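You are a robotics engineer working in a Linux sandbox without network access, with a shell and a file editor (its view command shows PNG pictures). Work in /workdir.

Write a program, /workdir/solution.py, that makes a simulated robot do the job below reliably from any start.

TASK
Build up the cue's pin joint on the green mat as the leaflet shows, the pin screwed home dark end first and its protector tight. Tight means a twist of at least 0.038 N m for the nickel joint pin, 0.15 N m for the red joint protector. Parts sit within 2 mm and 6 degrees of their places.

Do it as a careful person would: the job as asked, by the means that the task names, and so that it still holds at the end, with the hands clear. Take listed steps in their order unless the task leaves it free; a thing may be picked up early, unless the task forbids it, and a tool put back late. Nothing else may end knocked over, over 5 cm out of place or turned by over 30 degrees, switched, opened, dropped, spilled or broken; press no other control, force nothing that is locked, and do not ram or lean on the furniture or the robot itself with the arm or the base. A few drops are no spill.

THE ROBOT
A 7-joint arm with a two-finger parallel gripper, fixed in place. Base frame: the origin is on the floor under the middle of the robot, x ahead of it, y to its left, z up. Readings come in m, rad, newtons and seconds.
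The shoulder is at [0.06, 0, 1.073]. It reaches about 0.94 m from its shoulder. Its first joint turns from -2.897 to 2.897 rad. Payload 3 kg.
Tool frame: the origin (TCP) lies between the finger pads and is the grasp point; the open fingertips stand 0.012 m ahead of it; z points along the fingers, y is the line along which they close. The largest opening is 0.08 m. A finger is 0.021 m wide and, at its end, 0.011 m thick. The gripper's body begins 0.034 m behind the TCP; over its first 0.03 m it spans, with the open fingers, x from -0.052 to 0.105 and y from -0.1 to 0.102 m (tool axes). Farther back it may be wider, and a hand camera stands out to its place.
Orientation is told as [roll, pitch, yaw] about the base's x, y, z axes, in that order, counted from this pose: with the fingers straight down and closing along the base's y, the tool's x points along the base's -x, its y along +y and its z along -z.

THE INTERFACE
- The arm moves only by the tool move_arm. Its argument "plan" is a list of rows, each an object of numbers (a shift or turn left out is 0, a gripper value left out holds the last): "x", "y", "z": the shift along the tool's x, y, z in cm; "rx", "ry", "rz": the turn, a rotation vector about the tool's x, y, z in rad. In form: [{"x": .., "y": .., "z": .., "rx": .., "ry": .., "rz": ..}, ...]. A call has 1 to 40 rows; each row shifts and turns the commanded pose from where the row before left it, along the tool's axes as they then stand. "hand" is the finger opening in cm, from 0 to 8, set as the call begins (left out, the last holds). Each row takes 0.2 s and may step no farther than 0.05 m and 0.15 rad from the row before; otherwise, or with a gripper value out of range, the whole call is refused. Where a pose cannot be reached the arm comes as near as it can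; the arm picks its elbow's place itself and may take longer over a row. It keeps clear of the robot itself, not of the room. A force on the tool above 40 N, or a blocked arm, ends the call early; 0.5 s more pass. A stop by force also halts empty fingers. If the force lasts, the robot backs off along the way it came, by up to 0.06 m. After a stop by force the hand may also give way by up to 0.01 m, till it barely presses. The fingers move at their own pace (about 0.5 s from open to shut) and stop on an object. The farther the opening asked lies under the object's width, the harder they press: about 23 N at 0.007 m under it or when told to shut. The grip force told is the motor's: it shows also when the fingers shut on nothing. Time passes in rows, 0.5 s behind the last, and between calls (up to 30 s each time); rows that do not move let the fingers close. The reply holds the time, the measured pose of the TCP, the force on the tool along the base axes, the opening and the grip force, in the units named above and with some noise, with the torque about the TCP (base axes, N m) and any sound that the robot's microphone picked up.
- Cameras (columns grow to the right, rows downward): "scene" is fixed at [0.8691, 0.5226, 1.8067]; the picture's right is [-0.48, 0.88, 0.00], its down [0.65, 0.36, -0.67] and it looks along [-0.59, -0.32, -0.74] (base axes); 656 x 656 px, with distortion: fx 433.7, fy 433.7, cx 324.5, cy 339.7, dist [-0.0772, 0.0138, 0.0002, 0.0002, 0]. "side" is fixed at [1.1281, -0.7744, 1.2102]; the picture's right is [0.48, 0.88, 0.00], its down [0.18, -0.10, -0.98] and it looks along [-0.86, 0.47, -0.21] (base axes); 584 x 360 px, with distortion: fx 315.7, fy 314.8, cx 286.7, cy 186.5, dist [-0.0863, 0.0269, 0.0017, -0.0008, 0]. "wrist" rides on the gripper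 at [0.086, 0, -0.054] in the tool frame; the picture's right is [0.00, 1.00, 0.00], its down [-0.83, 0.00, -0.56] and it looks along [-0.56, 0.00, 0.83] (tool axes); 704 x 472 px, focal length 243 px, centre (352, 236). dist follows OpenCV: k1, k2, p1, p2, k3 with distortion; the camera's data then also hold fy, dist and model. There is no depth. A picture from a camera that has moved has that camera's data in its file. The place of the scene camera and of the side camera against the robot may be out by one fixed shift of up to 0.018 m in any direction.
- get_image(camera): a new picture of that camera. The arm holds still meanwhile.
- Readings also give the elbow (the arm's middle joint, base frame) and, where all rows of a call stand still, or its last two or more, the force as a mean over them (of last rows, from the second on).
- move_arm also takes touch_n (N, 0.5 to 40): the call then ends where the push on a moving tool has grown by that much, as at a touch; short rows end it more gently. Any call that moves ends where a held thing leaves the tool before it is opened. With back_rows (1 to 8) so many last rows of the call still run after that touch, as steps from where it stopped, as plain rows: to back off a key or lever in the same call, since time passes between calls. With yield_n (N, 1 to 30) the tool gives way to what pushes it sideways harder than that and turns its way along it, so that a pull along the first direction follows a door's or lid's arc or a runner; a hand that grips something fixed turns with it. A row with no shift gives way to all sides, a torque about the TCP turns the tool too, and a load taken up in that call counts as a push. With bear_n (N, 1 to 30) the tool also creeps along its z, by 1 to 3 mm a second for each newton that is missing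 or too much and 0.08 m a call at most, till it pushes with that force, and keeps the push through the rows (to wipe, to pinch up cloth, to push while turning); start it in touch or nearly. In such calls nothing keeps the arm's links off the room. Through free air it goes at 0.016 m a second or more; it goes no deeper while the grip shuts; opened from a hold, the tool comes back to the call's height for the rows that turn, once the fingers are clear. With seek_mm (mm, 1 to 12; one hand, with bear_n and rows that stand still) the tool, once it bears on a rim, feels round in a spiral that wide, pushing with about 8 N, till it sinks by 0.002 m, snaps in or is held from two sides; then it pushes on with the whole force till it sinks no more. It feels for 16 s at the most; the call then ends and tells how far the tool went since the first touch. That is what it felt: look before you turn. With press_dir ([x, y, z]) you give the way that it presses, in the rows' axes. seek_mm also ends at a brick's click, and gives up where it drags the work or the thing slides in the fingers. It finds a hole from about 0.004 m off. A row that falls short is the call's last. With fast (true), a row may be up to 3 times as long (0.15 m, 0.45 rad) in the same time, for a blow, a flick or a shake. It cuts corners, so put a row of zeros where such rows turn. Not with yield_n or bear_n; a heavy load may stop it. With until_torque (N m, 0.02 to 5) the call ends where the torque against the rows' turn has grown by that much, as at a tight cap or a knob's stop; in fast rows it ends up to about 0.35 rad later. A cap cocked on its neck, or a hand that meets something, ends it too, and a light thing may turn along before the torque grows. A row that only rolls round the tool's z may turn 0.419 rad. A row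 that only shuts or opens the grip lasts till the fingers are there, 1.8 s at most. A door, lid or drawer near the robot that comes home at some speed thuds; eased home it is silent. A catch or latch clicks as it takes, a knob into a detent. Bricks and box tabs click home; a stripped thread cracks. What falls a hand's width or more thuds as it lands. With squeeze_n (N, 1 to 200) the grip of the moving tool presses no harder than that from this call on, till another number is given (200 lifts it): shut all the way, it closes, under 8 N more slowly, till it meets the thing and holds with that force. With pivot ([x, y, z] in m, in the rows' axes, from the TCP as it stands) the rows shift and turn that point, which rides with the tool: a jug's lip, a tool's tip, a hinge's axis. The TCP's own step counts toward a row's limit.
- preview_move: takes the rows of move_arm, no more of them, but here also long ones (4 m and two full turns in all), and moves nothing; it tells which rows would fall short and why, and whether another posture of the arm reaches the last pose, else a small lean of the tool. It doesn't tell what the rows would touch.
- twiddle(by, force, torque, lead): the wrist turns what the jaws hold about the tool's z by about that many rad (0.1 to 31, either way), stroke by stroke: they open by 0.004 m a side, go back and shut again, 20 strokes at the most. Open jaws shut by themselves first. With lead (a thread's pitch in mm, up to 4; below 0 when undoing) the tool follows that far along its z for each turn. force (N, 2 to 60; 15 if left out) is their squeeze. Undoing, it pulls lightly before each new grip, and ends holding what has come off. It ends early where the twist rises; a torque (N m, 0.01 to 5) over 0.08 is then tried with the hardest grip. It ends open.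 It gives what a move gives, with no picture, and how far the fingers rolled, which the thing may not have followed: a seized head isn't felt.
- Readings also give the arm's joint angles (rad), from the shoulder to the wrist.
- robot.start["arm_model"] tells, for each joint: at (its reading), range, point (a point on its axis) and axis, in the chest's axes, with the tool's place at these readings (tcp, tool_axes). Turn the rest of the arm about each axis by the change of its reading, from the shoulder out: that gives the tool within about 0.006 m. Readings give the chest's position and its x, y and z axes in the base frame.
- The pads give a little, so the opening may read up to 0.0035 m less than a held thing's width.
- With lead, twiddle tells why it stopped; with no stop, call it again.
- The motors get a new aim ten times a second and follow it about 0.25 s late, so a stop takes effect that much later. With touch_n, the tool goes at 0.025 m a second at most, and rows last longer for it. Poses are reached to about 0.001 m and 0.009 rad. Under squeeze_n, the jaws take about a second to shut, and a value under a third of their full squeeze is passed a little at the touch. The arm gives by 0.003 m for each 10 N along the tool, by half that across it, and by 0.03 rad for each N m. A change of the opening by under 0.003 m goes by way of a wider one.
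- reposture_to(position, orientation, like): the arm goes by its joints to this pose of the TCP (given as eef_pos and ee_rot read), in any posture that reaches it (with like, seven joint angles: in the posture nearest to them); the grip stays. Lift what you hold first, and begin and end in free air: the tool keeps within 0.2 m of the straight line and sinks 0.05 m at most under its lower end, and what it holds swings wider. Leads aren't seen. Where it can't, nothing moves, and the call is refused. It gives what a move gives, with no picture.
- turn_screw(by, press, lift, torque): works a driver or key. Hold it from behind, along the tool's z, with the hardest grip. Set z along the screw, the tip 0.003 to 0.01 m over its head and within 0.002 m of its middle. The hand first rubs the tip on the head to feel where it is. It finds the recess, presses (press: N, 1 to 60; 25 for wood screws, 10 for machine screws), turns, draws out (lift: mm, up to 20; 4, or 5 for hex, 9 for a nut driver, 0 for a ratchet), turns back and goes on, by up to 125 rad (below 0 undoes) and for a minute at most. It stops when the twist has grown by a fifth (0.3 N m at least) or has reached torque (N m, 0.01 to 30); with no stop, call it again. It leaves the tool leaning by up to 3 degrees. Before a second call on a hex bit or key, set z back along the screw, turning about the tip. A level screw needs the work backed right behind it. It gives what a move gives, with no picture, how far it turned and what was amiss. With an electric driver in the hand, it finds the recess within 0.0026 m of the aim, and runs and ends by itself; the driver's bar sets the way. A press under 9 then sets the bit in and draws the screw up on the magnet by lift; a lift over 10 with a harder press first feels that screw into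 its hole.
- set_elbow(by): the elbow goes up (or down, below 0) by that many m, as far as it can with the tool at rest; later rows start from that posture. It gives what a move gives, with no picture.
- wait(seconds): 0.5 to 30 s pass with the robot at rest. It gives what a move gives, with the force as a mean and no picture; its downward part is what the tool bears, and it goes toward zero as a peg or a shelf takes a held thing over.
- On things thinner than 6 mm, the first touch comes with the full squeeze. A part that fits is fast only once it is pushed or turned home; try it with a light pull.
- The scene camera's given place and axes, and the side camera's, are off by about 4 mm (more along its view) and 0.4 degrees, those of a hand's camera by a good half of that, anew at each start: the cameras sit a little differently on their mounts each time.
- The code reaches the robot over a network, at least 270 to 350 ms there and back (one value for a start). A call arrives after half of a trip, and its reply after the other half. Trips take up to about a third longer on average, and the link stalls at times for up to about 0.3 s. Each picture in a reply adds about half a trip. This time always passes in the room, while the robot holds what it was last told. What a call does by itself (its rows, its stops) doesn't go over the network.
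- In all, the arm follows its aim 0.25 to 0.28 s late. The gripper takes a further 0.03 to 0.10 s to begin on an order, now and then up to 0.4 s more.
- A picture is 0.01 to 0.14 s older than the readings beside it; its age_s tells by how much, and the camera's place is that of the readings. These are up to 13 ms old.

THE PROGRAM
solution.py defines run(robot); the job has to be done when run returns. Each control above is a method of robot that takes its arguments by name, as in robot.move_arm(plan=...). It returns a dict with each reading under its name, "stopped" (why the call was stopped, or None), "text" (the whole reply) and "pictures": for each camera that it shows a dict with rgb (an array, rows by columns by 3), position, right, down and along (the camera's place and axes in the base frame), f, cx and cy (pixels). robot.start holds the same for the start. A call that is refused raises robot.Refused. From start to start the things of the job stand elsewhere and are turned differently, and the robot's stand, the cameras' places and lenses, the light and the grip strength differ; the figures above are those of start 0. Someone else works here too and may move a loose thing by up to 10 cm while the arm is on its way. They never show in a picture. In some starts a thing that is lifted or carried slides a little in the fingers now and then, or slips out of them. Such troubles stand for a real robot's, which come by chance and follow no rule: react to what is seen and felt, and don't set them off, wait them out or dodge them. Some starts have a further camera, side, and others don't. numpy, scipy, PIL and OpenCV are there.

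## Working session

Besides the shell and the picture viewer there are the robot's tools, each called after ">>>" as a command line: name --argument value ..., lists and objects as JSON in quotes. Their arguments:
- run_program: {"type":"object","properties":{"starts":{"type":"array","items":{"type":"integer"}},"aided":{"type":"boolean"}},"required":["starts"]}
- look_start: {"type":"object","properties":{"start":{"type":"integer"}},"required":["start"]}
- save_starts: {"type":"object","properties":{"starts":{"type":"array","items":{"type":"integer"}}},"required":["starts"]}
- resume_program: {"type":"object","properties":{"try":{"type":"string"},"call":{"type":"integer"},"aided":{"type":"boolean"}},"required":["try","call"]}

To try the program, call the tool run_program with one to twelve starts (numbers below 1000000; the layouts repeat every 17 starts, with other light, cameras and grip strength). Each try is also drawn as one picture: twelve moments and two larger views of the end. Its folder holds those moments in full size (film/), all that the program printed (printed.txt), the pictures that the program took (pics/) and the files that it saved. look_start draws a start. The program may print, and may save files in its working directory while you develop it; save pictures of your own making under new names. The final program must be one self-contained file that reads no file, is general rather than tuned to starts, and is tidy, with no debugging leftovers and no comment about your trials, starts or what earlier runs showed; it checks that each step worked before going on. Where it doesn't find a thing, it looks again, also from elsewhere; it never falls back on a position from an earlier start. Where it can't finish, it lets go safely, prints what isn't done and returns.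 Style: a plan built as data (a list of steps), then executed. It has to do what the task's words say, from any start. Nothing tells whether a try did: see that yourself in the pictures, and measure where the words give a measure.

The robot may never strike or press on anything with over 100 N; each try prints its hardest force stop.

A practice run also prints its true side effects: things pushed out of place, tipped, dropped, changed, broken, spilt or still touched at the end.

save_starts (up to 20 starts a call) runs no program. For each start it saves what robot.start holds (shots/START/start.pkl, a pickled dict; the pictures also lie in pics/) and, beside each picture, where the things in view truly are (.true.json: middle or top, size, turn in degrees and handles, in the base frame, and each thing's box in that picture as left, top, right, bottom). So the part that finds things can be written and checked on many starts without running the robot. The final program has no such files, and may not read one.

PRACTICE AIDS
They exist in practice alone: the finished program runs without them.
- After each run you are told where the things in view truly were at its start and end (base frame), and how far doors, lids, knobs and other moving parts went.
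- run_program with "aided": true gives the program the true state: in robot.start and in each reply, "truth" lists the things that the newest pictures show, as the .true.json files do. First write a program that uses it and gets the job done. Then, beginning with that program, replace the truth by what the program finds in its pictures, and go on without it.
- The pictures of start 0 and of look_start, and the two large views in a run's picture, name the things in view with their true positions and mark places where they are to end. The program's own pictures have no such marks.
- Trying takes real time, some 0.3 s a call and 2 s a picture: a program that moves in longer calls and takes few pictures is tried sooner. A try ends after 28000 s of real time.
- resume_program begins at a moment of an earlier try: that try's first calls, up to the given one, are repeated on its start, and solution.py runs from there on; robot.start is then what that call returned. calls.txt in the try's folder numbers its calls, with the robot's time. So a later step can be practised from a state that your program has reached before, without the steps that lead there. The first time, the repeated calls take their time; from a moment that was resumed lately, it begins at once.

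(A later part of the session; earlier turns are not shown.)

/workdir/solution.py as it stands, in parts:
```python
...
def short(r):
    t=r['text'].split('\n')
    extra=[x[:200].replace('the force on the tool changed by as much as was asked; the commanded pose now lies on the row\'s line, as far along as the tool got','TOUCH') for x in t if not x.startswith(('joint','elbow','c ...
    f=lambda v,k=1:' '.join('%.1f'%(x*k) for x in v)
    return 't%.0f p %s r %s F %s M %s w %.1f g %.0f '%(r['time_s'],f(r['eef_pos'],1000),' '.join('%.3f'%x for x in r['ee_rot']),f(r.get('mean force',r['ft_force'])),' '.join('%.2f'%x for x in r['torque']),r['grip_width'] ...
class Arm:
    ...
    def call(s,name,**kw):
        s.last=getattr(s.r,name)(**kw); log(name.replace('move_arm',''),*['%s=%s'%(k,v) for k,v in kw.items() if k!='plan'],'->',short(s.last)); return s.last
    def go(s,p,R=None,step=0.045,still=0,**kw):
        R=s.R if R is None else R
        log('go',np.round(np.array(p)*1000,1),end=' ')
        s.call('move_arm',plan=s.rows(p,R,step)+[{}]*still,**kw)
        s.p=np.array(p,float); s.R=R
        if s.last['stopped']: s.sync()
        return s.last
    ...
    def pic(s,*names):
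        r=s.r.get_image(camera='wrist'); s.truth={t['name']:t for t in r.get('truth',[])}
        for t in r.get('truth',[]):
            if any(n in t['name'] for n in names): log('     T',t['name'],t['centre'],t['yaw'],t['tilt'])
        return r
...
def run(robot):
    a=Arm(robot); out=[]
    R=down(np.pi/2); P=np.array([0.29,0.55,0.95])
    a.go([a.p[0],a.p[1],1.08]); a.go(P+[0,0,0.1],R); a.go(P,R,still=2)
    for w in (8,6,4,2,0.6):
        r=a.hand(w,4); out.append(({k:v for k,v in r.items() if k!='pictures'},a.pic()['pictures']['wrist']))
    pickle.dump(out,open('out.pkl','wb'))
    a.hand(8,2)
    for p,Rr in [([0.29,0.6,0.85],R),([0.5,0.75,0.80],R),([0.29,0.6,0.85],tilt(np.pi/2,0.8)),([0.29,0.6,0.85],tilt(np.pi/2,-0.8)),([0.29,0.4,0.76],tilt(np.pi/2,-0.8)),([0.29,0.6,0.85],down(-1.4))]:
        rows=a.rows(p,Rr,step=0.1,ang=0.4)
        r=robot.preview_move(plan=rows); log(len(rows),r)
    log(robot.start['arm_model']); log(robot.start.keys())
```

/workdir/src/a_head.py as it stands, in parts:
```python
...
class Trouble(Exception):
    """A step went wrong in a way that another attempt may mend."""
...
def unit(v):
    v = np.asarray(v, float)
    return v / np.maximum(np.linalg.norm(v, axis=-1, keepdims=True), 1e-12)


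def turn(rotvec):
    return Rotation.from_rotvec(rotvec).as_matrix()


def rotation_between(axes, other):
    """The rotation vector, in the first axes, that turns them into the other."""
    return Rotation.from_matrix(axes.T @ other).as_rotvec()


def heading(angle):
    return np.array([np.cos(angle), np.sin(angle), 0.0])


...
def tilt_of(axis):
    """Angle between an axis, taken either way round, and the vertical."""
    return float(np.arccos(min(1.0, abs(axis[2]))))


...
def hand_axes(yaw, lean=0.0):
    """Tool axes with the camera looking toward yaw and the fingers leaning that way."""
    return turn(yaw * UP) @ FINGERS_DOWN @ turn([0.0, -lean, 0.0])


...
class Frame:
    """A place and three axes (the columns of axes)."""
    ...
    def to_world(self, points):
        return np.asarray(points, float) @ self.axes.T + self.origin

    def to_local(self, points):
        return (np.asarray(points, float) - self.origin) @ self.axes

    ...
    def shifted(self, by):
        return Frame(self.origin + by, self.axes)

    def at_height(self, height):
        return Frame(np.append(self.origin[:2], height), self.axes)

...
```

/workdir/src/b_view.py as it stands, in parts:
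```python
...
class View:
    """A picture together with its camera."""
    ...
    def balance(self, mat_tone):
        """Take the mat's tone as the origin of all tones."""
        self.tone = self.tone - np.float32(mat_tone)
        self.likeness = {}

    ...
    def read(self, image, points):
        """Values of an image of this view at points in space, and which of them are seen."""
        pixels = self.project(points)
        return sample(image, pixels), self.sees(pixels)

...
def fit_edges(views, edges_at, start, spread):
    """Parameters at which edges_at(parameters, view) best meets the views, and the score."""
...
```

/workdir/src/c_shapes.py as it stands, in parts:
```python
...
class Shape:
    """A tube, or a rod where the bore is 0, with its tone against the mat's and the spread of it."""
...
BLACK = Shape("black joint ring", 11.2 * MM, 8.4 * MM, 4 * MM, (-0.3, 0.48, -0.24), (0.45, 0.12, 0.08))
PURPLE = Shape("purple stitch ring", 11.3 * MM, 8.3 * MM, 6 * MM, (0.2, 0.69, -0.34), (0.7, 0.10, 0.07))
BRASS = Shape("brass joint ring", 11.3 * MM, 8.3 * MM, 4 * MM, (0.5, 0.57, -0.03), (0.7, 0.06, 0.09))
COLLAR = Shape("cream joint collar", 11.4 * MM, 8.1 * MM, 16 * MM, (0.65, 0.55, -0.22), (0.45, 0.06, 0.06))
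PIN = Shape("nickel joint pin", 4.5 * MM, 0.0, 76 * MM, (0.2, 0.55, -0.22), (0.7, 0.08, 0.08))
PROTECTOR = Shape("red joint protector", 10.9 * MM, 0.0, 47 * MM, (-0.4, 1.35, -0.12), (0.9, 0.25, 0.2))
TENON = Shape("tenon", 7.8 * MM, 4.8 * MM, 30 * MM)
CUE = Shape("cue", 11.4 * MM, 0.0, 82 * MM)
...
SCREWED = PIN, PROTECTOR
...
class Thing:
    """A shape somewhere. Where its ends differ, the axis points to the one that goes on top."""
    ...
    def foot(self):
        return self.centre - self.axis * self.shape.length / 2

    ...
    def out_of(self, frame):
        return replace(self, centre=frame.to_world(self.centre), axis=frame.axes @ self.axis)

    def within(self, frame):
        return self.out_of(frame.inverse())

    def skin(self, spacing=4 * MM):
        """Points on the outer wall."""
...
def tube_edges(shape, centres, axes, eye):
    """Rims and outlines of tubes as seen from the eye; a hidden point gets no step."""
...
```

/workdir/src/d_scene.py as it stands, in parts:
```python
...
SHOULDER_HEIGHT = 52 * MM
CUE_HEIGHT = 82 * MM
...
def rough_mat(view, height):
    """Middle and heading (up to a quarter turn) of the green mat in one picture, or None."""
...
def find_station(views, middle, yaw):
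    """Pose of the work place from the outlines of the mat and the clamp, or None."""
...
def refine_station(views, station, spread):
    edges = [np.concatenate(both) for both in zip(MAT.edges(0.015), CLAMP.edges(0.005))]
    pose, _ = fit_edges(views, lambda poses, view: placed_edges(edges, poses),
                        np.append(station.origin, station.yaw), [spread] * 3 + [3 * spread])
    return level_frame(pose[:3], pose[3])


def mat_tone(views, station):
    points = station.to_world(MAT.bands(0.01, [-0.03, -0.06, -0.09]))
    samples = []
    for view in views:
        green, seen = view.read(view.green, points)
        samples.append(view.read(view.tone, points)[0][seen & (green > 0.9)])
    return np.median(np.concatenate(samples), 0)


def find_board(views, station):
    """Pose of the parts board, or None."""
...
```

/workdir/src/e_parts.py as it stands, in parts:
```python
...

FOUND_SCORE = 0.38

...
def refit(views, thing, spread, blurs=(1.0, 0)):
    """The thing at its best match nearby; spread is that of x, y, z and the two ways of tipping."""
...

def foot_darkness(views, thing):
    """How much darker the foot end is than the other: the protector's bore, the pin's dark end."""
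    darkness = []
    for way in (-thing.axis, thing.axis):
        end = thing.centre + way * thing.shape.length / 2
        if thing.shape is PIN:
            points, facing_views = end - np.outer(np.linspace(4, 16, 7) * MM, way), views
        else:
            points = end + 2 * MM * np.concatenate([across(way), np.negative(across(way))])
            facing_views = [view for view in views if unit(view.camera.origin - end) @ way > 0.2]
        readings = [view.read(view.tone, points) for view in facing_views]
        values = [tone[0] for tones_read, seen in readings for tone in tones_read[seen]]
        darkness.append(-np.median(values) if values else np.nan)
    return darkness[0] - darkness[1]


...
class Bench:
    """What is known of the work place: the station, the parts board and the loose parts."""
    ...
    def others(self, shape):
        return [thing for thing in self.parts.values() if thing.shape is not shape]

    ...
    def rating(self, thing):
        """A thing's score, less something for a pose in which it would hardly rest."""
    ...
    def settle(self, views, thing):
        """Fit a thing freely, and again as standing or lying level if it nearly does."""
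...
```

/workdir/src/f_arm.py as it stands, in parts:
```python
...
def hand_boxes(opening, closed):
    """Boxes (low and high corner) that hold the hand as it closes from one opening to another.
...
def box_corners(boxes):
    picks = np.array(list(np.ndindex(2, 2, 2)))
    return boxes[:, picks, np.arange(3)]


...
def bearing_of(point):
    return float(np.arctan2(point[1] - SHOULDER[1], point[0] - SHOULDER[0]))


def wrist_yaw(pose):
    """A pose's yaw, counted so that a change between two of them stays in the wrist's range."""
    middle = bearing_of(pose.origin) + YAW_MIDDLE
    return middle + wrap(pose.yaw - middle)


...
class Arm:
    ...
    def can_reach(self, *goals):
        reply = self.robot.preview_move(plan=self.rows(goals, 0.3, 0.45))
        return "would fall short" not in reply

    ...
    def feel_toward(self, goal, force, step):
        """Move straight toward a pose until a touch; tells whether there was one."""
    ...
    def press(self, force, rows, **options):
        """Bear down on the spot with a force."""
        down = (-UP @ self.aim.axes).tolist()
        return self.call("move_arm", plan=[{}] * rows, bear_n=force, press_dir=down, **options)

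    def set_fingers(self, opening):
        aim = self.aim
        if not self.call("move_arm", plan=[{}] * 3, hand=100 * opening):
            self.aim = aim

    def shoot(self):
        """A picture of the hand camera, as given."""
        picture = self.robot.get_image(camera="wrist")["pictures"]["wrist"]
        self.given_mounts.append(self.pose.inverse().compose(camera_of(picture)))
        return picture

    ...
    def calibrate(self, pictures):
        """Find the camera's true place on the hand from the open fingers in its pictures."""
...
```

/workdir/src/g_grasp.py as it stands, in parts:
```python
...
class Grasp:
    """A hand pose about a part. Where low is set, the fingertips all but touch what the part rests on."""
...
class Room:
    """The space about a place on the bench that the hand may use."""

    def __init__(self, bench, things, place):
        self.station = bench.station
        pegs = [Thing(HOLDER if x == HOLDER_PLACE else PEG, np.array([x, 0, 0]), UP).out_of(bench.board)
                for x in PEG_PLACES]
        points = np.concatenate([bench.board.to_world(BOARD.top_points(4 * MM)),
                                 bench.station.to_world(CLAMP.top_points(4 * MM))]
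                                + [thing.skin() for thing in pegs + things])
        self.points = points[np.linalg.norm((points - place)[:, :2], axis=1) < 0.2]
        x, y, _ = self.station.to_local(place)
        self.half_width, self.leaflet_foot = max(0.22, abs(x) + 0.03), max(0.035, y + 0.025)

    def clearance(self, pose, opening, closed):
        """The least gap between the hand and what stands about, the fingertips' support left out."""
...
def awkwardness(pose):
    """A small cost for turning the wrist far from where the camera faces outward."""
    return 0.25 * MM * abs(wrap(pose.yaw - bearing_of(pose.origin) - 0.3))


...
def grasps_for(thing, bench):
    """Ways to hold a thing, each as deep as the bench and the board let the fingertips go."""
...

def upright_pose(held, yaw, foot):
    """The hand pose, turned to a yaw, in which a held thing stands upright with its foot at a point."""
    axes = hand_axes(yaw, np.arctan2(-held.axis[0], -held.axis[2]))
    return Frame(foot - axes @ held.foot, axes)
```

```bash
cd /workdir; cat > src/h_job.py <<'EOF'
# --------------------------------------------------------------------------
# The job
# --------------------------------------------------------------------------

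@dataclass(frozen=True)
class Fit:
    """Heights of a part's foot over the bench: where it meets the cue, where it comes to rest, where it belongs."""
    meets: float
    rests: float
    home: float
    torque: float = 0.0


THREAD_PITCH, THREAD_TRAVEL = 2.54, 10.2 * MM
PIN_HOME = CUE_HEIGHT - PIN.length / 2
FITS = {
    BLACK: Fit(CUE_HEIGHT, SHOULDER_HEIGHT, SHOULDER_HEIGHT),
    PURPLE: Fit(CUE_HEIGHT, SHOULDER_HEIGHT + 4 * MM, SHOULDER_HEIGHT + 4 * MM),
    BRASS: Fit(CUE_HEIGHT, SHOULDER_HEIGHT + 10 * MM, SHOULDER_HEIGHT + 10 * MM),
    COLLAR: Fit(CUE_HEIGHT, SHOULDER_HEIGHT + 14 * MM, SHOULDER_HEIGHT + 14 * MM),
    PIN: Fit(CUE_HEIGHT, PIN_HOME + THREAD_TRAVEL, PIN_HOME, 0.06),
    PROTECTOR: Fit(PIN_HOME + PIN.length, CUE_HEIGHT + 1 * MM + THREAD_TRAVEL, CUE_HEIGHT + 1 * MM, 0.2),
}

# Camera places (x, y, height) and yaws in the station's frame, counted from its y axis.
SURVEY = [((0.16, 0.0, 0.26), 2.1), ((0.13, -0.25, 0.25), 0.25), ((0.0, -0.17, 0.25), 0.0),
          ((-0.13, -0.25, 0.25), -0.25), ((-0.16, 0.0, 0.26), -2.0)]

# Offsets along and across the camera's view at which a part is offered to the cue.
OFFERS = np.array([(0, 0), (1.7, 0), (-1.7, 0), (0, 1.6), (0, -1.6), (3.3, 0), (-3.3, 0),
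                   (1.8, 1.8), (-1.8, -1.8), (1.8, -1.8), (-1.8, 1.8)]) * MM


class Job:
    """The steps of the job, and what they know between them."""

    def __init__(self, robot):
        self.arm = Arm(robot)
        self.start_pictures = robot.start["pictures"]
        self.station = self.bench = self.tone = self.cue = None
        self.candidates = {}
        self.fitted = []
        self.bumps = []
        self.grasp = self.held = None

    # ---- getting about

    def on_cue(self, height):
        return self.cue + height * UP

    def cruise_height(self, pose):
        """A height at which the hand, so turned, and what it holds pass over everything."""
        points = box_corners(hand_boxes(FULL_OPENING, 0.0)).reshape(-1, 3)
        if self.held:
            points = np.concatenate([points, self.held.skin()])
        tallest = max([0.09] + [FITS[shape].rests + shape.length for shape in self.fitted])
        lean = np.hypot(*pose.axes[:2, 2])
        return self.station.origin[2] + max(tallest + 0.02 - np.min(points @ pose.axes[2]), 0.135 + 0.09 * lean)

    def drawn_in(self, pose, far_edge):
        """A pose moved, if need be, over the mat and well into the arm's reach."""
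        place = self.station.to_world(np.clip(self.station.to_local(pose.origin),
                                              (-0.15, -0.2, 0), (0.15, far_edge, 1)))
        ray = (place - SHOULDER) * [1, 1, 0]
        return Frame(place - unit(ray) * max(0.0, np.linalg.norm(ray) - 0.76), pose.axes)

    def way_to(self, goal):
        """Poses that lead up and across to above a goal, turning only over the middle of the mat."""
        ends = self.arm.aim, goal
        height = max(map(self.cruise_height, ends))
        way = [pose.at_height(max(height, pose.origin[2])) for pose in ends]
        if np.linalg.norm(rotation_between(ends[0].axes, goal.axes)) > 0.3:
            leaning = min(-pose.axes[2, 2] for pose in ends) < 0.9
            way[1:1] = [self.drawn_in(pose, -0.11 if leaning else 0.0) for pose in way]
        return way

    def reachable(self, goal):
        return self.arm.can_reach(*self.way_to(goal), goal)

    def travel(self, goal):
        self.arm.go(*self.way_to(goal))
        self.approach(goal)

    def approach(self, goal):
        """Go straight to a pose, gently, with nothing to be touched on the way."""
        if np.linalg.norm(goal.origin - self.arm.aim.origin) > 2 * MM and self.arm.feel_toward(goal, 4, 5 * MM):
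            self.note_bump()

    def note_bump(self):
        for side in (-1, 1):
            tip = self.arm.pose.to_world([0, side * (self.arm.opening / 2 + 6 * MM), TIP])
            self.bumps.append(Thing(BUMP, tip, UP))
        raise Trouble("the hand met something on its way down")

    def rise(self):
        aim = self.arm.aim
        self.arm.go(aim.at_height(max(self.cruise_height(aim), aim.origin[2])), step=0.012)

    def room_about(self, place, shape, with_cue):
        things = self.bench.others(shape) + self.bumps
        if with_cue:
            things.append(Thing(CUE, self.on_cue(CUE.length / 2), UP))
            things += [self.as_fitted(fitted, FITS[fitted].home) for fitted in self.fitted]
        return Room(self.bench, things, place)

    def as_fitted(self, shape, foot_height):
        return Thing(shape, self.on_cue(foot_height + shape.length / 2), UP)

    # ---- looking

    def look(self):
        view, hand = self.arm.look()
        if self.tone is not None:
            view.balance(self.tone)
        return view, hand

    def look_from(self, camera, yaw):
        axes = hand_axes(yaw)
        pose = self.drawn_in(Frame(camera - axes @ self.arm.mount.origin, axes), 0.0)
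        self.arm.go(*self.way_to(pose))
        return self.look()[0]

    def look_round(self, point, turns):
        """Close views of a point on the bench from several sides."""
        above = np.append(point[:2], self.station.origin[2] + 0.19)
        yaws = bearing_of(point) + np.array(turns)
        return [self.look_from(above - 0.11 * heading(yaw), yaw) for yaw in yaws]

    def find_work_place(self):
        """Find the mat and the clamp from high up, first where the start's pictures show the mat."""
        start = self.arm.pose
        height = start.origin[2] - 0.3
        guesses = [rough_mat(View(picture), height) for picture in self.start_pictures.values()]
        targets = [guess[0] for guess in guesses if guess][:1]
        targets += [SHOULDER * [1, 1, 0] + 0.55 * heading(bearing_of(start.origin) + swing) + (height + 0.12) * UP
                    for swing in (0.0, 0.8, 1.6, 0.8, 0.0, -0.8, -1.6)]
        for _ in range(10):
            if not targets:
                break
            target = targets.pop(0)
            yaw = bearing_of(target)
            over = Frame(target - 0.09 * heading(yaw), hand_axes(yaw)).at_height(max(start.origin[2], target[2] + 0.33))
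            pictures = []
            for side in (-0.07, 0.0, 0.07):
                self.arm.go(over.shifted(side * over.axes[:, 1]))
                pictures.append(self.arm.shoot())
            views = [View(picture) for picture in pictures]
            rough = rough_mat(views[1], height)
            self.station = rough and find_station(views, *rough)
            if self.station:
                return self.arm.calibrate(pictures)
            if rough and np.linalg.norm(rough[0] - target) > 0.05:
                targets.insert(0, rough[0])
        raise Trouble("the green mat with the clamp is not to be seen")

    def survey(self):
        """Look over the mat from five sides and find the board and the loose parts."""
        self.arm.set_fingers(FULL_OPENING)
        self.tone = None
        views = [self.look_from(self.station.to_world(camera), self.station.yaw + np.pi / 2 + yaw)
                 for camera, yaw in SURVEY]
        if self.cue is None:
            self.station = refine_station(views, self.station, 2 * MM)
        self.tone = mat_tone(views, self.station)
        for view in views:
            view.balance(self.tone)
        board = find_board(views[1:] + views[:1], self.station)
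        if board is None:
            raise Trouble("the parts board is not to be seen")
        self.bench = Bench(self.station, board)
        round_places = self.bench.round_places(views, 12)
        self.candidates = {}
        for shape in (PROTECTOR, COLLAR, PURPLE, BRASS, BLACK, PIN):
            if shape not in self.fitted:
                self.candidates[shape] = self.bench.candidates(views, shape, round_places)
                self.bench.parts.update({shape: thing for thing in self.candidates[shape][:1]})
        if self.cue is None:
            self.cue = find_cue(views + self.look_round(self.station.origin, (-0.6, 0.4, 1.4)), self.station)

    def inspect(self, shape):
        """Look closely at what the survey took for a part, and return the part."""
        if shape not in self.candidates:
            self.survey()
        candidates = self.candidates.pop(shape)
        best = max(map(self.bench.rating, candidates), default=0.0)
        for thing in candidates:
            if self.bench.rating(thing) < max(best - 0.1, 0.3):
                break
            views = self.look_round(thing.centre, (-0.5, 1.1) if tilt_of(thing.axis) < 0.01 else (-1.5, 0.5, 2.5))
            thing = self.bench.settle(views, thing)
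            if self.bench.rating(thing) > (FOUND_SCORE if shape is PIN else SURE_SCORE):
                turned = foot_darkness(views, thing) < 0 if thing.lying and shape in SCREWED else thing.axis[2] < 0
                self.bench.parts[shape] = replace(thing, axis=-thing.axis if turned else thing.axis)
                return self.bench.parts[shape]
        raise Trouble(f"the {shape.name} is not to be seen")

    # ---- handling

    def holds(self, shape):
        return abs(self.arm.opening - (2 * shape.radius - 1.2 * MM)) < 2.5 * MM

    def pick(self, shape):
        thing = self.inspect(shape)
        room = self.room_about(thing.centre, shape, with_cue=True)
        grasp = room.best(grasps_for(thing, self.bench), 2 * shape.radius - 2 * MM, self.reachable)
        self.arm.set_fingers(grasp.opening)
        self.travel(grasp.pose.shifted(0.03 * UP))
        seen = refit([self.look()[0]], thing, [2 * MM, 2 * MM, 0, 0, 0])
        if seen.score < FOUND_SCORE - 0.05:
            raise Trouble(f"the {shape.name} is no longer where it was")
        pose = grasp.pose.shifted(seen.centre - thing.centre)
        self.arm.go(pose.at_height(self.arm.aim.origin[2]))
        self.approach(pose.shifted(4 * MM * grasp.low * UP))
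        if grasp.low and self.arm.feel_toward(pose.shifted(-4 * MM * UP), 2, 1.5 * MM):
            self.arm.go(self.arm.aim.shifted(0.5 * MM * UP))
        self.arm.set_fingers(0.0)
        if not self.holds(shape):
            self.arm.set_fingers(grasp.opening)
            raise Trouble(f"the fingers did not get the {shape.name}")
        self.grasp, self.held = replace(grasp, pose=self.arm.aim), centred(seen.within(pose))
        self.draw_from_under(seen)
        self.rise()
        del self.bench.parts[shape]

    def draw_from_under(self, thing):
        """Slide a held part clear of any other that rests on it."""
        for other in self.bench.others(thing.shape):
            offset = other.centre - thing.centre
            overlap = thing.shape.radius + other.shape.radius - np.hypot(*offset[:2])
            if overlap > 1 * MM and offset[2] > 2 * MM:
                self.arm.feel_toward(self.arm.aim.shifted(-unit(offset * [1, 1, 0]) * (overlap + 4 * MM)), 4, 1 * MM)

    def measure_held(self):
        """See how the held part sits in the fingers, its axis being upright."""
        shape = self.held.shape
        view, hand = self.look()
        along = max(0.7 * MM, shape.length / 15)
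        seen = refit([view], self.held.out_of(hand), [1.5 * MM, 1.5 * MM, along, 0.06, 0.06])
        if not self.holds(shape):
            raise Trouble(f"the {shape.name} has slipped out")
        if seen.score > FOUND_SCORE - 0.05:
            self.held = centred(seen.within(hand))

    def foot_height(self):
        return self.held.out_of(self.arm.pose).foot[2] - self.cue[2]

    def sink(self, force, rests, yield_n):
        """Let the held part go down under a light push for as long as it will."""
        while True:
            before = self.foot_height()
            self.arm.press(force, 10, yield_n=yield_n)
            if not self.holds(self.held.shape):
                raise Trouble(f"the {self.held.shape.name} has slipped out")
            if self.foot_height() > before - 1.5 * MM or self.foot_height() < rests + 1 * MM:
                return

    def offer(self, yaw, offset):
        """Offer the held part to the cue at an offset; tells whether it went on."""
        fit = FITS[self.held.shape]
        aside = turn(yaw * UP) @ np.append(offset, 0.0)
        pose = upright_pose(self.held, yaw, self.on_cue(fit.meets) + aside)
        self.arm.go(pose.shifted(6 * MM * UP), step=0.008)
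        if self.arm.feel_toward(pose.shifted(-7 * MM * UP), 1.5, 1.5 * MM):
            self.sink(2, fit.rests, 1)
        if self.foot_height() > fit.meets - 5 * MM and not self.held.shape.thin:
            self.arm.press(6, 5, seek_mm=4)
        if self.foot_height() < fit.meets - 5 * MM:
            return True
        self.arm.go(self.arm.aim.shifted(8 * MM * UP), step=0.004)
        return False

    def put_on(self, shape):
        """Take a part and let it down on the cue as far as it goes without turning."""
        fit = FITS[shape]
        self.pick(shape)
        seat, opening = self.on_cue(fit.rests), 2 * shape.radius + 10 * MM
        poses = [upright_pose(self.held, yaw, seat) for yaw in self.station.yaw + np.arange(24) * np.pi / 12]
        room = self.room_about(seat, shape, with_cue=False)
        yaw = room.best([Grasp(pose, opening, cost=awkwardness(pose)) for pose in poses], 0.0, self.reachable).pose.yaw
        self.travel(upright_pose(self.held, yaw, self.on_cue(fit.meets + 0.03)))
        for number, offset in enumerate(OFFERS if shape.thin else OFFERS[[0, 0, 5, 6]]):
            if number in (0, 1, 5):
                self.measure_held()
            if self.offer(yaw, offset):
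                break
        else:
            raise Trouble(f"the {shape.name} does not go on")
        for force in (4, 8):
            if self.foot_height() > fit.rests + 2 * MM:
                self.sink(force, fit.rests, 1.5)
        if self.foot_height() > fit.rests + 6 * MM:
            raise Trouble(f"the {shape.name} sticks")
        self.arm.set_fingers(opening)
        self.grasp = self.held = None
        self.fitted.append(shape)
        self.rise()
        self.check_height(shape, fit.rests)

    def check_height(self, shape, height):
        views = self.look_round(self.cue, (-0.2, 0.9))
        seen = refit(views, self.as_fitted(shape, height), [0.5 * MM, 0.5 * MM, 3 * MM, 0, 0])
        return seen

    def take_hold(self, shape, foot_height):
        """Grip a part on the cue from above, letting it centre the hand."""
        spot = self.on_cue(foot_height + shape.length / 2 + (28 * MM if shape is PIN else 2 * MM))
        pose = Frame(spot, hand_axes(bearing_of(spot) + YAW_MIDDLE))
        self.arm.set_fingers(2 * shape.radius + 16 * MM)
        self.travel(pose)
        self.arm.call("move_arm", plan=[{}] * 10, hand=0, yield_n=1.5)
        if not self.holds(shape):
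            raise Trouble(f"the fingers did not get the {shape.name}")

    def screw_home(self, shape):
        fit = FITS[shape]
        self.take_hold(shape, fit.rests)
        for _ in range(3):
            if self.arm.call("twiddle", by=15, force=15, torque=fit.torque, lead=THREAD_PITCH):
                break
        self.rise()
        self.check_height(shape, fit.home)

    def tighten(self, shape):
        fit = FITS[shape]
        self.take_hold(shape, fit.home)
        stopped = self.arm.call("move_arm", plan=[{"rz": 0.02}] * 40, until_torque=fit.torque)
        self.arm.set_fingers(2 * shape.radius + 16 * MM)
        self.rise()
        if "torque" not in (stopped or ""):
            raise Trouble(f"the {shape.name} does not take the twist")

    def withdraw(self):
        clear = self.drawn_in(self.arm.aim, -0.12)
        self.arm.go(*self.way_to(clear.at_height(self.station.origin[2] + 0.25)))

    def let_go(self):
        """Put a held part back where it was taken and lift the empty hand."""
        self.candidates = {}
        if self.station is None:
            return
        if self.held and self.holds(self.held.shape):
            self.rise()
            self.arm.go(*self.way_to(self.grasp.pose))
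            self.arm.feel_toward(self.grasp.pose, 3, 4 * MM)
        if self.held or self.arm.opening < 0.03:
            self.arm.set_fingers(self.grasp.opening if self.held else self.arm.opening + 10 * MM)
        self.grasp = self.held = None
        self.rise()


PLAN = [
    ("find the green mat", Job.find_work_place),
    ("find the parts", Job.survey),
    ("put on the black joint ring", Job.put_on, BLACK),
    ("put on the purple stitch ring", Job.put_on, PURPLE),
    ("put on the brass joint ring", Job.put_on, BRASS),
    ("put on the cream collar", Job.put_on, COLLAR),
    ("put in the pin, dark end first", Job.put_on, PIN),
    ("screw the pin home", Job.screw_home, PIN),
    ("tighten the pin", Job.tighten, PIN),
    ("put on the protector", Job.put_on, PROTECTOR),
    ("screw the protector home", Job.screw_home, PROTECTOR),
    ("tighten the protector", Job.tighten, PROTECTOR),
    ("take the hand away", Job.withdraw),
]
ATTEMPTS = 5


def attempt(robot, label, action, *arguments):
    """Run an action; tells whether it worked."""
    try:
        action(*arguments)
    except (Trouble, robot.Refused) as trouble:
        print(f"{label}: {trouble}")
        return False
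    return True


def run(robot):
    job = Job(robot)
    for number, (label, action, *arguments) in enumerate(PLAN):
        for _ in range(ATTEMPTS):
            if attempt(robot, label, action, job, *arguments):
                break
            any(attempt(robot, "let go", job.let_go) for _ in range(3))
        else:
            print("Not done: " + "; ".join(step[0] for step in PLAN[number:]))
            return
    print("The pin joint is built.")
EOF
python - <<'EOF'
p='/workdir/src/g_grasp.py'; t=open(p).read()
t=t.replace('''def upright_pose''','''def centred(held):
    """A thing in the tool frame as the fingers align it: midway between them, square to their travel."""
    return replace(held, centre=held.centre * [1, 0, 1], axis=unit(held.axis * [1, 0, 1]))


def upright_pose''')
open(p,'w').write(t)
p='/workdir/src/c_shapes.py'; t=open(p).read()
t=t.replace('''WOOD = ''','''BUMP = Shape("something met", 4 * MM, 0.0, 4 * MM)
WOOD = ''')
open(p,'w').write(t)
p='/workdir/src/e_parts.py'; t=open(p).read()
t=t.replace("FOUND_SCORE = 0.38","FOUND_SCORE, SURE_SCORE = 0.38, 0.48")
open(p,'w').write(t)
p='/workdir/src/d_scene.py'; t=open(p).read()
t=t.replace('''def mat_tone''','''def find_cue(views, station):
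    """The point on the bench under the cue's axis, from the outline of its tenon."""
    middle = (CUE_HEIGHT - TENON.length / 2) * UP

    def edges_at(centres, view):
        return tube_edges(TENON, centres, np.tile(UP, (len(centres), 1)), view.camera.origin)

    centre, _ = fit_edges(views, edges_at, station.origin + middle, [1.5 * MM, 1.5 * MM, 0.5 * MM])
    return np.append(centre[:2], (centre[2] - middle[2] + station.origin[2]) / 2)


def mat_tone''')
open(p,'w').write(t)
EOF
cat > hooks.py <<'EOF'


# ======================= DEV LOGGING (not part of the final program) =======================
import time as _time, os as _os, pickle as _pickle
_LOG=open('log.txt','w'); _T={}; _J={}
np.set_printoptions(precision=1,suppress=True,linewidth=250)
def log(*a): print(*a,file=_LOG,flush=True)
_print=print
def print(*a,**k):
    _print(*a,**k)
    if 'file' not in k: _print('!!',*a,file=_LOG,flush=True)
def _short(r):
    f=lambda v,k=1:' '.join('%.1f'%(x*k) for x in v)
    ex=[x[:150] for x in r['text'].split('\n') if not x.startswith(('joint','elbow','chest','stops so','time_s','eef_pos','ee_rot','ft_force','mean force','torque:','grip_width','grasp_force'))]
    ex=' | '.join(ex).replace('the force on the tool changed by as much as was asked','TOUCH').split('; the commanded')[0]
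    return 't%.0f p %s r %s F %s M %.2f w %.1f g %.0f %s'%(r['time_s'],f(r['eef_pos'],1000),' '.join('%.2f'%x for x in r['ee_rot']),f(r.get('mean force',r['ft_force'])),r['torque'][2],r['grip_width']*1000,r['grasp_force'],ex)
class _Robot:
    def __init__(s,r): s.r=r; s.start=r.start; s.Refused=r.Refused; s.n=0; s.k=0
    def __getattr__(s,name):
        def f(**kw):
            s.n+=1; r=getattr(s.r,name)(**kw)
            for t in r.get('truth',[]) if name=='get_image' else []: _T[t['name']]=t
            if name=='preview_move':
                if 'would fall short' in r: log('    #%d preview short'%s.n,str(r['would fall short'])[:150])
            elif name=='get_image': s.k+=1
            else: log('    #%d'%s.n,name.replace('move_arm','mv%d'%len(kw.get('plan',[]))),*['%s=%.3g'%(k,v) for k,v in kw.items() if k not in('plan','press_dir')],_short(r))
            return r
        return f
def _desc(t):
    s='%s %s tilt %.0f sc %.2f'%(t.shape.name.split()[0],t.centre*1000,np.degrees(tilt_of(t.axis)),t.score)
    if t.shape.name in _T: s+=' err %s ttilt %s'%((t.centre-_T[t.shape.name]['centre'])*1000,_T[t.shape.name].get('tilt'))
    return s
def _wrap(cls,name,after=None,before=None):
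    f=getattr(cls,name) if cls else globals()[name]
    def g(*a,**k):
        if before: before(*a,**k)
        r=f(*a,**k)
        if after: after(r,*a,**k)
        return r
    setattr(cls,name,g) if cls else globals().__setitem__(name,g)
def _sv(r,j):
    log('SURVEY pic',j.arm.robot.k,'station',j.station.origin*1000,'cue',j.cue*1000,'board',j.station.to_local(j.bench.board.origin)*1000,'mount',j.arm.mount.origin*1000)
    for sh,c in j.candidates.items(): log('  ',_desc(c[0]) if c else sh.name+' NONE',['%.2f'%j.bench.rating(x) for x in c])
def _look(r,a):
    _J['n']=_J.get('n',0)+1; v,h=r
    with open('views.pkl','ab') as f: _pickle.dump((a.robot.k,a.robot.n,v.camera.origin,v.camera.axes,h.origin,h.axes,a.opening,getattr(_J['job'],'tone',None)),f)
_wrap(Job,'survey',_sv); _wrap(Arm,'look',_look); _wrap(Job,'__init__',lambda r,j,_:_J.__setitem__('job',j))
_wrap(Bench,'settle',lambda r,b,views,t: len(views)<5 and log('  CLOSE pic',_J['job'].arm.robot.k,_desc(r),'rating %.2f'%b.rating(r)))
_wrap(None,'foot_darkness',lambda r,*a:log('  DARK %.2f'%r))
_wrap(None,'refit',lambda r,views,t,*a,**k: len(views)==1 and log('  ONE pic',_J['job'].arm.robot.k,_desc(r),'moved',(r.centre-t.centre)*1000))
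_wrap(Room,'best',lambda g,R,gs,closed,*a:log('  POSE',g.pose.origin*1000,'yaw %.2f lean %.0f w %.0f low %d cost %.1f room %.1f'%(wrist_yaw(g.pose)-bearing_of(g.pose.origin),np.degrees(np.arcsin(-g.pose.axes[2,0])),g.opening*1000,g.low,g.cost*1000,R.clearance(g.pose,g.opening,closed)*1000)))
_held=lambda r,j,*a:log('  HELD',j.held.centre*1000,'pitch %.1f'%np.degrees(np.arctan2(-j.held.axis[0],-j.held.axis[2])))
_wrap(Job,'measure_held',_held); _wrap(Job,'pick',_held)
_wrap(Job,'offer',lambda r,j,yaw,o:log('  OFFER',j.held.shape.name.split()[0],o*1000,r,'foot %.1f'%(j.foot_height()*1000),(j.held.out_of(j.arm.pose).foot-j.cue)[:2]*1000))
_wrap(Job,'sink',lambda r,j,f,rests,y:log('  SINK %s over rest %.1f'%(f,(j.foot_height()-rests)*1000)))
_wrap(Job,'check_height',lambda r,j,sh,h:r is not None and log('  CHECK pic',j.arm.robot.k,_desc(r),'off',(r.foot-j.on_cue(h))*1000))
_wrap(None,'attempt',before=lambda rb,label,*a:log('STEP',label,'real %.0f cpu %.0f'%(_time.time()-_t0,_time.process_time())))
_run=run; _t0=_time.time()
def run(robot):
    try: _run(_Robot(robot))
    except Exception:
        import traceback; log(traceback.format_exc()); raise
    log('END real %.0f cpu %.0f'%(_time.time()-_t0,_time.process_time()))
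EOF
cat > build.py <<'EOF'
import glob,sys
t=''.join(open(f).read().rstrip('\n')+'\n\n\n' for f in sorted(glob.glob('/workdir/src/*.py'))).rstrip('\n')+'\n'
if 'final' not in sys.argv:
    t+=open('/workdir/hooks.py').read()
    for f in sys.argv[1:]: t+=open(f).read()
open('/workdir/solution.py','w').write(t); compile(t,'s','exec'); print(t.count('\n'),'lines')
EOF
python build.py
```

```text
1433 lines
```

>>> run_program --starts '[10]' --aided true

```text
start 10: the program ran to its end; ended at 548 s after 226 calls; force stops 0; side effects: none; picture: runs/021_start10/film.png
truly, at the start (base frame, m): black joint ring middle [0.399, 0.508, 0.742], turned 83.0 degrees; purple stitch ring middle [0.246, 0.399, 0.743], turned -17.0 degrees; brass joint ring middle [0.535, 0.514, 0.742], turned -35.0 degrees; cream joint collar middle [0.438, 0.519, 0.748], turned 102.0 degrees; nickel joint pin middle [0.471, 0.453, 0.788], turned 0.0 degrees; red joint protector middle [0.383, 0.382, 0.764], turned -133.0 degrees; joint parts board middle [0.39, 0.453, 0.755], turned 0.0 degrees; blue chalk box middle [0.14, 0.478, 0.751], turned 8.0 degrees; screw-in bumper middle [0.71, 0.583, 0.875], turned 0.0 degrees; cream butt cap middle [0.71, 0.583, 0.872], turned 0.0 degrees; black stitch ring middle [0.71, 0.583, 0.853], turned 0.0 degrees; green tip tin middle [0.14, 0.573, 0.748], turned -6.0 degrees; cracked sleeve middle [0.71, 0.583, 0.818], turned 0.0 degrees
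truly, at the end (base frame, m): black joint ring middle [0.39, 0.603, 0.794], turned 36.0 degrees; purple stitch ring middle [0.39, 0.603, 0.799], turned -35.0 degrees; brass joint ring middle [0.39, 0.603, 0.804], turned -26.0 degrees; cream joint collar middle [0.39, 0.603, 0.814], turned 94.0 degrees; nickel joint pin middle [0.385, 0.585, 0.806], turned 0.0 degrees; red joint protector middle [0.383, 0.382, 0.764], turned -133.0 degrees; joint parts board middle [0.39, 0.453, 0.755], turned 0.0 degrees; pin joint leaflet middle [0.342, 0.814, 0.873], turned 2.0 degrees; green tip tin middle [0.14, 0.573, 0.748], turned -6.0 degrees; blue chalk box middle [0.14, 0.478, 0.751], turned 8.0 degrees; screw-in bumper middle [0.71, 0.583, 0.875], turned 0.0 degrees; cream butt cap middle [0.71, 0.583, 0.872], turned 0.0 degrees; black stitch ring middle [0.71, 0.583, 0.853], turned 0.0 degrees; cracked sleeve middle [0.71, 0.583, 0.818], turned 0.0 degrees; white mailer right inner wall middle [0.038, 0.5, 0.741], turned to 0.0 degrees (shut 90.0, open 0.0); white mailer right wall top middle [0.005, 0.5, 0.741], turned to 0.0 degrees (shut 90.0, open 0.0)
truly, parts that move: white mailer right inner wall turns from 90 (shut) to 0 (open) degrees: 0 at the start, 0 to 0 on the way, 0 at the end; white mailer right wall top turns from 90 (shut) to 0 (open) degrees: 0 at the start, 0 to 0 on the way, 0 at the end; white mailer right outer wall turns from 90 (shut) to 0 (open) degrees: -0 at the start, -0 to -0 on the way, -0 at the end; white mailer right back ear turns from 90 (shut) to 0 (open) degrees: 0 at the start, 0 to 0 on the way, 0 at the end; white mailer right front ear turns from 90 (shut) to 0 (open) degrees: -0 at the start, -0 to -0 on the way, -0 at the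 end; white mailer right lid wing turns from 90 (shut) to 0 (open) degrees: 0 at the start, 0 to 0 on the way, 0 at the end; white mailer front wall turns from 90 (shut) to 0 (open) degrees: 0 at the start, 0 to 0 on the way, 0 at the end
put on the black joint ring: the hand met something on its way down
screw the pin home: the fingers did not get the nickel joint pin
screw the pin home: the fingers did not get the nickel joint pin
screw the pin home: the fingers did not get the nickel joint pin
screw the pin home: the fingers did not get the nickel joint pin
screw the pin home: the fingers did not get the nickel joint pin
Not done: screw the pin home; tighten the pin; put on the protector; screw the protector home; tighten the protector; take the hand away
```

```bash
cd /workdir; L=runs/021_start10/log.txt; grep -v '^    #' $L | cut -c1-170 | head -90; grep -n -B3 '!! put on the black' $L | cut -c1-200;  sed -n '/STEP put in the pin/,/STEP screw/p' $L | tail -22 | cut -c1-230
```

```text
STEP find the green mat real 0 cpu 1
STEP find the parts real 13 cpu 5
STEP put on the black joint ring real 80 cpu 24
  CLOSE pic 13 black [399.6 508.3 740.8] tilt 0 sc 0.67 err [ 0.6  0.3 -1.2] ttilt 0 rating 0.67
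  POSE [399.1 506.4 751.3] yaw 0.33 lean -0 w 36 low 1 cost 3.6 room 1.5
!! put on the black joint ring: the hand met something on its way down
STEP let go real 99 cpu 25
STEP put on the black joint ring real 101 cpu 25
SURVEY pic 18 station [390.7 603.1 738.8] cue [390.3 603.2 739.1] board [  -0.8 -150.2   -0. ] mount [ 83.4   0.7 -50.9]
   red [382.6 382.  762.3] tilt 0 sc 0.74 err [-0.4 -0.  -1.7] ttilt 0 ['0.74', '0.40', '0.34', '0.27']
   cream [438.1 519.3 746.8] tilt 0 sc 0.75 err [ 0.1  0.3 -1.2] ttilt 0 ['0.75', '0.56', '0.44', '0.44']
   purple [245.6 398.4 741.8] tilt 0 sc 0.70 err [-0.4 -0.6 -1.2] ttilt 0 ['0.70', '0.70', '0.70', '0.36']
   brass [535.6 514.5 740.8] tilt 0 sc 0.72 err [ 0.6  0.5 -1.2] ttilt 0 ['0.72', '0.72', '0.72', '0.41']
   black [399.2 507.8 740.8] tilt 0 sc 0.59 err [ 0.2 -0.2 -1.2] ttilt 0 ['0.59', '0.59', '0.30', '0.30']
   nickel [471.1 453.4 786.8] tilt 0 sc 0.48 err [ 0.1  0.4 -1.2] ttilt 0 ['0.48']
  CLOSE pic 20 black [399.6 508.3 740.8] tilt 0 sc 0.70 err [ 0.6  0.3 -1.2] ttilt 0 rating 0.70
  POSE [399.6 508.3 751.3] yaw 1.11 lean -0 w 29 low 1 cost 4.0 room -0.8
  ONE pic 21 black [400.  508.9 740.8] tilt 0 sc 0.63 err [ 1.   0.9 -1.2] ttilt 0 moved [0.4 0.6 0. ]
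  HELD [-0.  -0.  10.5] pitch 0.0
  POSE [390.3 603.2 803.6] yaw 0.24 lean 0 w 32 low 0 cost 0.0 room 5.0
  ONE pic 22 black [390.  605.2 854.7] tilt 4 sc 0.62 err [-0.   2.2 -0.3] ttilt 1 moved [-0.3  1.3  0.1]
  HELD [-1.2  0.  10.4] pitch -2.3
  SINK 2 over rest 0.7
  OFFER black [0. 0.] True foot 52.7 [0.4 0.9]
  CHECK pic 24 black [390.5 602.9 793.3] tilt 0 sc 0.44 err [ 0.5 -0.1 -0.7] ttilt 0 off [ 0.2 -0.3  0.2]
STEP put on the purple stitch ring real 232 cpu 47
  CLOSE pic 26 purple [246.6 399.6 741.8] tilt 0 sc 0.72 err [ 0.6  0.6 -1.2] ttilt 0 rating 0.72
  POSE [246.6 399.6 751.3] yaw 0.44 lean -0 w 37 low 1 cost 0.9 room 5.0
  ONE pic 27 purple [245.9 400.9 741.8] tilt 0 sc 0.57 err [-0.1  1.9 -1.2] ttilt 0 moved [-0.7  1.3  0. ]
  HELD [-0.   0.   9.5] pitch 0.0
  POSE [390.3 603.2 807.6] yaw 0.24 lean 0 w 33 low 0 cost 0.0 room 5.0
  ONE pic 28 purple [390.4 601.8 854.3] tilt 3 sc 0.51 err [-0.6  0.8 -0.7] ttilt 0 moved [-1.1  0.   0.1]
  HELD [0.3 0.  9.4] pitch 0.1
  SINK 2 over rest -0.5
  OFFER purple [0. 0.] True foot 55.5 [-1.2  1. ]
  CHECK pic 30 purple [390.  603.3 797.8] tilt 0 sc 0.36 err [-0.   0.3 -1.2] ttilt 0 off [-0.3  0.1 -0.3]
STEP put on the brass joint ring real 295 cpu 48
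  CLOSE pic 32 brass [535.  515.5 740.8] tilt 0 sc 0.76 err [ 0.   1.5 -1.2] ttilt 0 rating 0.76
  POSE [535.  515.5 751.3] yaw 0.22 lean -0 w 37 low 1 cost 2.6 room 5.0
  ONE pic 33 brass [535.7 514.3 740.8] tilt 0 sc 0.64 err [ 0.7  0.3 -1.2] ttilt 0 moved [ 0.6 -1.2 -0. ]
  HELD [-0.  -0.  10.5] pitch 0.0
  POSE [390.3 603.2 813.6] yaw 0.24 lean 0 w 33 low 0 cost 0.0 room 5.0
  ONE pic 34 brass [389.1 604.5 854.2] tilt 3 sc 0.53 err [-0.9  1.5 -0.8] ttilt 1 moved [-0.3  1.3  0.3]
  HELD [-1.2  0.  10.2] pitch -1.8
  SINK 2 over rest 1.2
  OFFER brass [0. 0.] True foot 63.2 [-0.1  1.3]
  CHECK pic 36 brass [390.  603.3 805.6] tilt 0 sc 0.34 err [-0.   0.3  1.6] ttilt 0 off [-0.3  0.1  2.5]
STEP put on the cream collar real 349 cpu 50
  CLOSE pic 38 cream [438.8 519.6 746.8] tilt 0 sc 0.75 err [ 0.8  0.6 -1.2] ttilt 0 rating 0.75
  POSE [438.8 519.6 751.3] yaw 0.37 lean 0 w 37 low 1 cost 0.0 room 3.6
  ONE pic 39 cream [438.6 520.3 746.8] tilt 0 sc 0.69 err [ 0.6  1.3 -1.2] ttilt 0 moved [-0.2  0.7  0. ]
  HELD [0.  0.  4.5] pitch 0.0
  POSE [390.3 603.2 817.6] yaw 0.24 lean 0 w 33 low 0 cost 0.0 room 5.0
  ONE pic 40 cream [390.4 603.1 859.7] tilt 1 sc 0.54 err [ 0.4  2.1 -1.3] ttilt 0 moved [0.1 0.  0.1]
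  HELD [-0.  -0.   4.4] pitch -1.3
  SINK 2 over rest 16.9
  OFFER cream [0. 0.] True foot 66.6 [0.4 1.2]
  CHECK pic 42 cream [389.6 603.1 813.8] tilt 0 sc 0.54 err [-0.4  0.1 -0.2] ttilt 0 off [-0.7 -0.1  0.7]
STEP put in the pin, dark end first real 410 cpu 52
  CLOSE pic 44 nickel [470.7 453.8 784.7] tilt 1 sc 0.50 err [-0.3  0.8 -3.3] ttilt 0 rating 0.47
  POSE [470.5 453.3 812.7] yaw 0.47 lean 1 w 23 low 0 cost 0.0 room 5.0
  ONE pic 45 nickel [472.4 455.6 784.7] tilt 1 sc 0.51 err [ 1.4  2.6 -3.3] ttilt 0 moved [1.8 1.7 0. ]
  HELD [ 0.  0. 28.] pitch 0.0
  POSE [390.3 603.2 859.3] yaw 0.24 lean 0 w 19 low 0 cost 0.0 room 5.0
  ONE pic 46 nickel [389.5 603.9 888. ] tilt 1 sc 0.63 err [ 1.5  2.9 -3. ] ttilt 1 moved [0.  0.2 0.4]
  HELD [-0.2  0.  27.6] pitch -0.9
  SINK 2 over rest 26.4
  OFFER nickel [0. 0.] False foot 85.0 [2.8 1.3]
  ONE pic 47 nickel [393.3 603.8 863.6] tilt 0 sc 0.56 err [ 2.3  5.8 -1.4] ttilt 12 moved [-0.3 -1.   2.1]
  HELD [ 0.9  0.  25.5] pitch -0.7
  SINK 2 over rest 26.7
  OFFER nickel [0. 0.] True foot 32.1 [ -5.2 -12.8]
  CHECK pic 49 nickel [389.8 603.7 830.9] tilt 0 sc 0.15 err [ 4.8 18.7 24.9] ttilt 11 off [-0.4  0.4 -0.4]
STEP screw the pin home real 548 cpu 53
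!! screw the pin home: the fingers did not get the nickel joint pin
STEP let go real 553 cpu 53
STEP screw the pin home real 554 cpu 53
!! screw the pin home: the fingers did not get the nickel joint pin
STEP let go real 558 cpu 53
STEP screw the pin home real 561 cpu 53
!! screw the pin home: the fingers did not get the nickel joint pin
STEP let go real 565 cpu 53
STEP screw the pin home real 568 cpu 53
!! screw the pin home: the fingers did not get the nickel joint pin
STEP let go real 573 cpu 53
STEP screw the pin home real 576 cpu 53
!! screw the pin home: the fingers did not get the nickel joint pin
STEP let go real 581 cpu 53
!! Not done: screw the pin home; tighten the pin; put on the protector; screw the protector home; tighten the protector; take the hand away
END real 583 cpu 53
20-    #29 mv3 hand=3.64 t82 p 412.6 485.0 878.4 r 0.00 0.00 2.08 F -0.2 -0.2 0.1 M -0.01 w 36.7 g 0 
21-    #30 mv13 t86 p 398.9 505.7 874.6 r 0.00 -0.00 1.31 F 0.1 0.0 0.0 M -0.03 w 36.7 g 0 
22-    #31 mv20 touch_n=4 t90 p 399.4 506.9 791.6 r -0.00 -0.00 1.31 F -0.2 -0.1 0.4 M 0.02 w 36.7 g 0 stopped in row 19: TOUCH
23:!! put on the black joint ring: the hand met something on its way down
  HELD [-0.2  0.  27.6] pitch -0.9
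    #181 mv5 t430 p 390.1 603.5 893.1 r -0.00 0.02 1.31 F -0.8 0.7 -0.7 M 0.01 w 8.4 g 39 
    #182 mv10 touch_n=1.5 t433 p 390.3 603.2 885.3 r -0.00 0.02 1.31 F 0.4 0.0 0.0 M 0.01 w 8.4 g 39 stopped in row 8: TOUCH
    #183 mv10 bear_n=2 yield_n=1 t435 p 390.3 603.2 885.3 r -0.00 0.02 1.31 F -0.2 -0.0 1.9 M -0.01 w 8.4 g 39 
  SINK 2 over rest 26.4
    #184 mv5 bear_n=6 seek_mm=4 t453 p 393.4 604.5 883.1 r 0.00 0.01 1.30 F -0.3 -0.2 5.5 M 0.04 w 8.4 g 39 the tool went since the first touch: [0.0037, 0.0018, -0.002]
    #185 mv4 t455 p 393.3 604.8 889.7 r 0.00 0.02 1.30 F 0.2 0.4 -0.5 M 0.01 w 8.4 g 39 
  OFFER nickel [0. 0.] False foot 85.0 [2.8 1.3]
  ONE pic 47 nickel [393.3 603.8 863.6] tilt 0 sc 0.56 err [ 2.3  5.8 -1.4] ttilt 12 moved [-0.3 -1.   2.1]
  HELD [ 0.9  0.  25.5] pitch -0.7
    #187 mv2 t457 p 391.3 605.6 888.3 r 0.00 0.02 1.31 F -0.2 -0.2 -0.2 M -0.03 w 8.4 g 39 
    #188 mv10 touch_n=1.5 t459 p 388.6 605.1 882.6 r 0.00 0.02 1.31 F 0.5 -0.5 0.1 M 0.01 w 8.4 g 39 stopped in row 6: TOUCH
    #189 mv10 bear_n=2 yield_n=1 t462 p 391.9 604.3 883.5 r 0.00 0.02 1.31 F -0.6 0.2 1.6 M 0.00 w 8.4 g 39 
  SINK 2 over rest 26.7
    #190 mv5 bear_n=6 seek_mm=4 t472 p 385.5 592.9 834.6 r -0.00 0.03 1.31 F -0.5 -1.3 2.5 M -0.02 w 8.4 g 39 the tool went since the first touch: [-0.004, -0.0111, -0.0482] | stopped in row 5: it sank and bears again, or is held 
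  OFFER nickel [0. 0.] True foot 32.1 [ -5.2 -12.8]
    #191 mv3 hand=1.9 t474 p 385.5 593.0 834.5 r -0.00 0.03 1.31 F 0.1 0.0 0.1 M -0.02 w 19.3 g 0 
    #192 mv7 t476 p 387.4 594.7 902.2 r -0.00 0.03 1.31 F -1.2 0.5 0.1 M -0.02 w 19.3 g 0 
    #193 mv11 t479 p 375.5 582.4 899.4 r 0.00 -0.00 0.87 F 0.0 -0.3 -0.1 M 0.01 w 19.3 g 0 
    #195 mv15 t484 p 401.2 579.6 901.9 r 0.00 0.00 1.97 F -0.3 0.1 -0.1 M 0.02 w 19.3 g 0 
  CHECK pic 49 nickel [389.8 603.7 830.9] tilt 0 sc 0.15 err [ 4.8 18.7 24.9] ttilt 11 off [-0.4  0.4 -0.4]
STEP screw the pin home real 548 cpu 53
```

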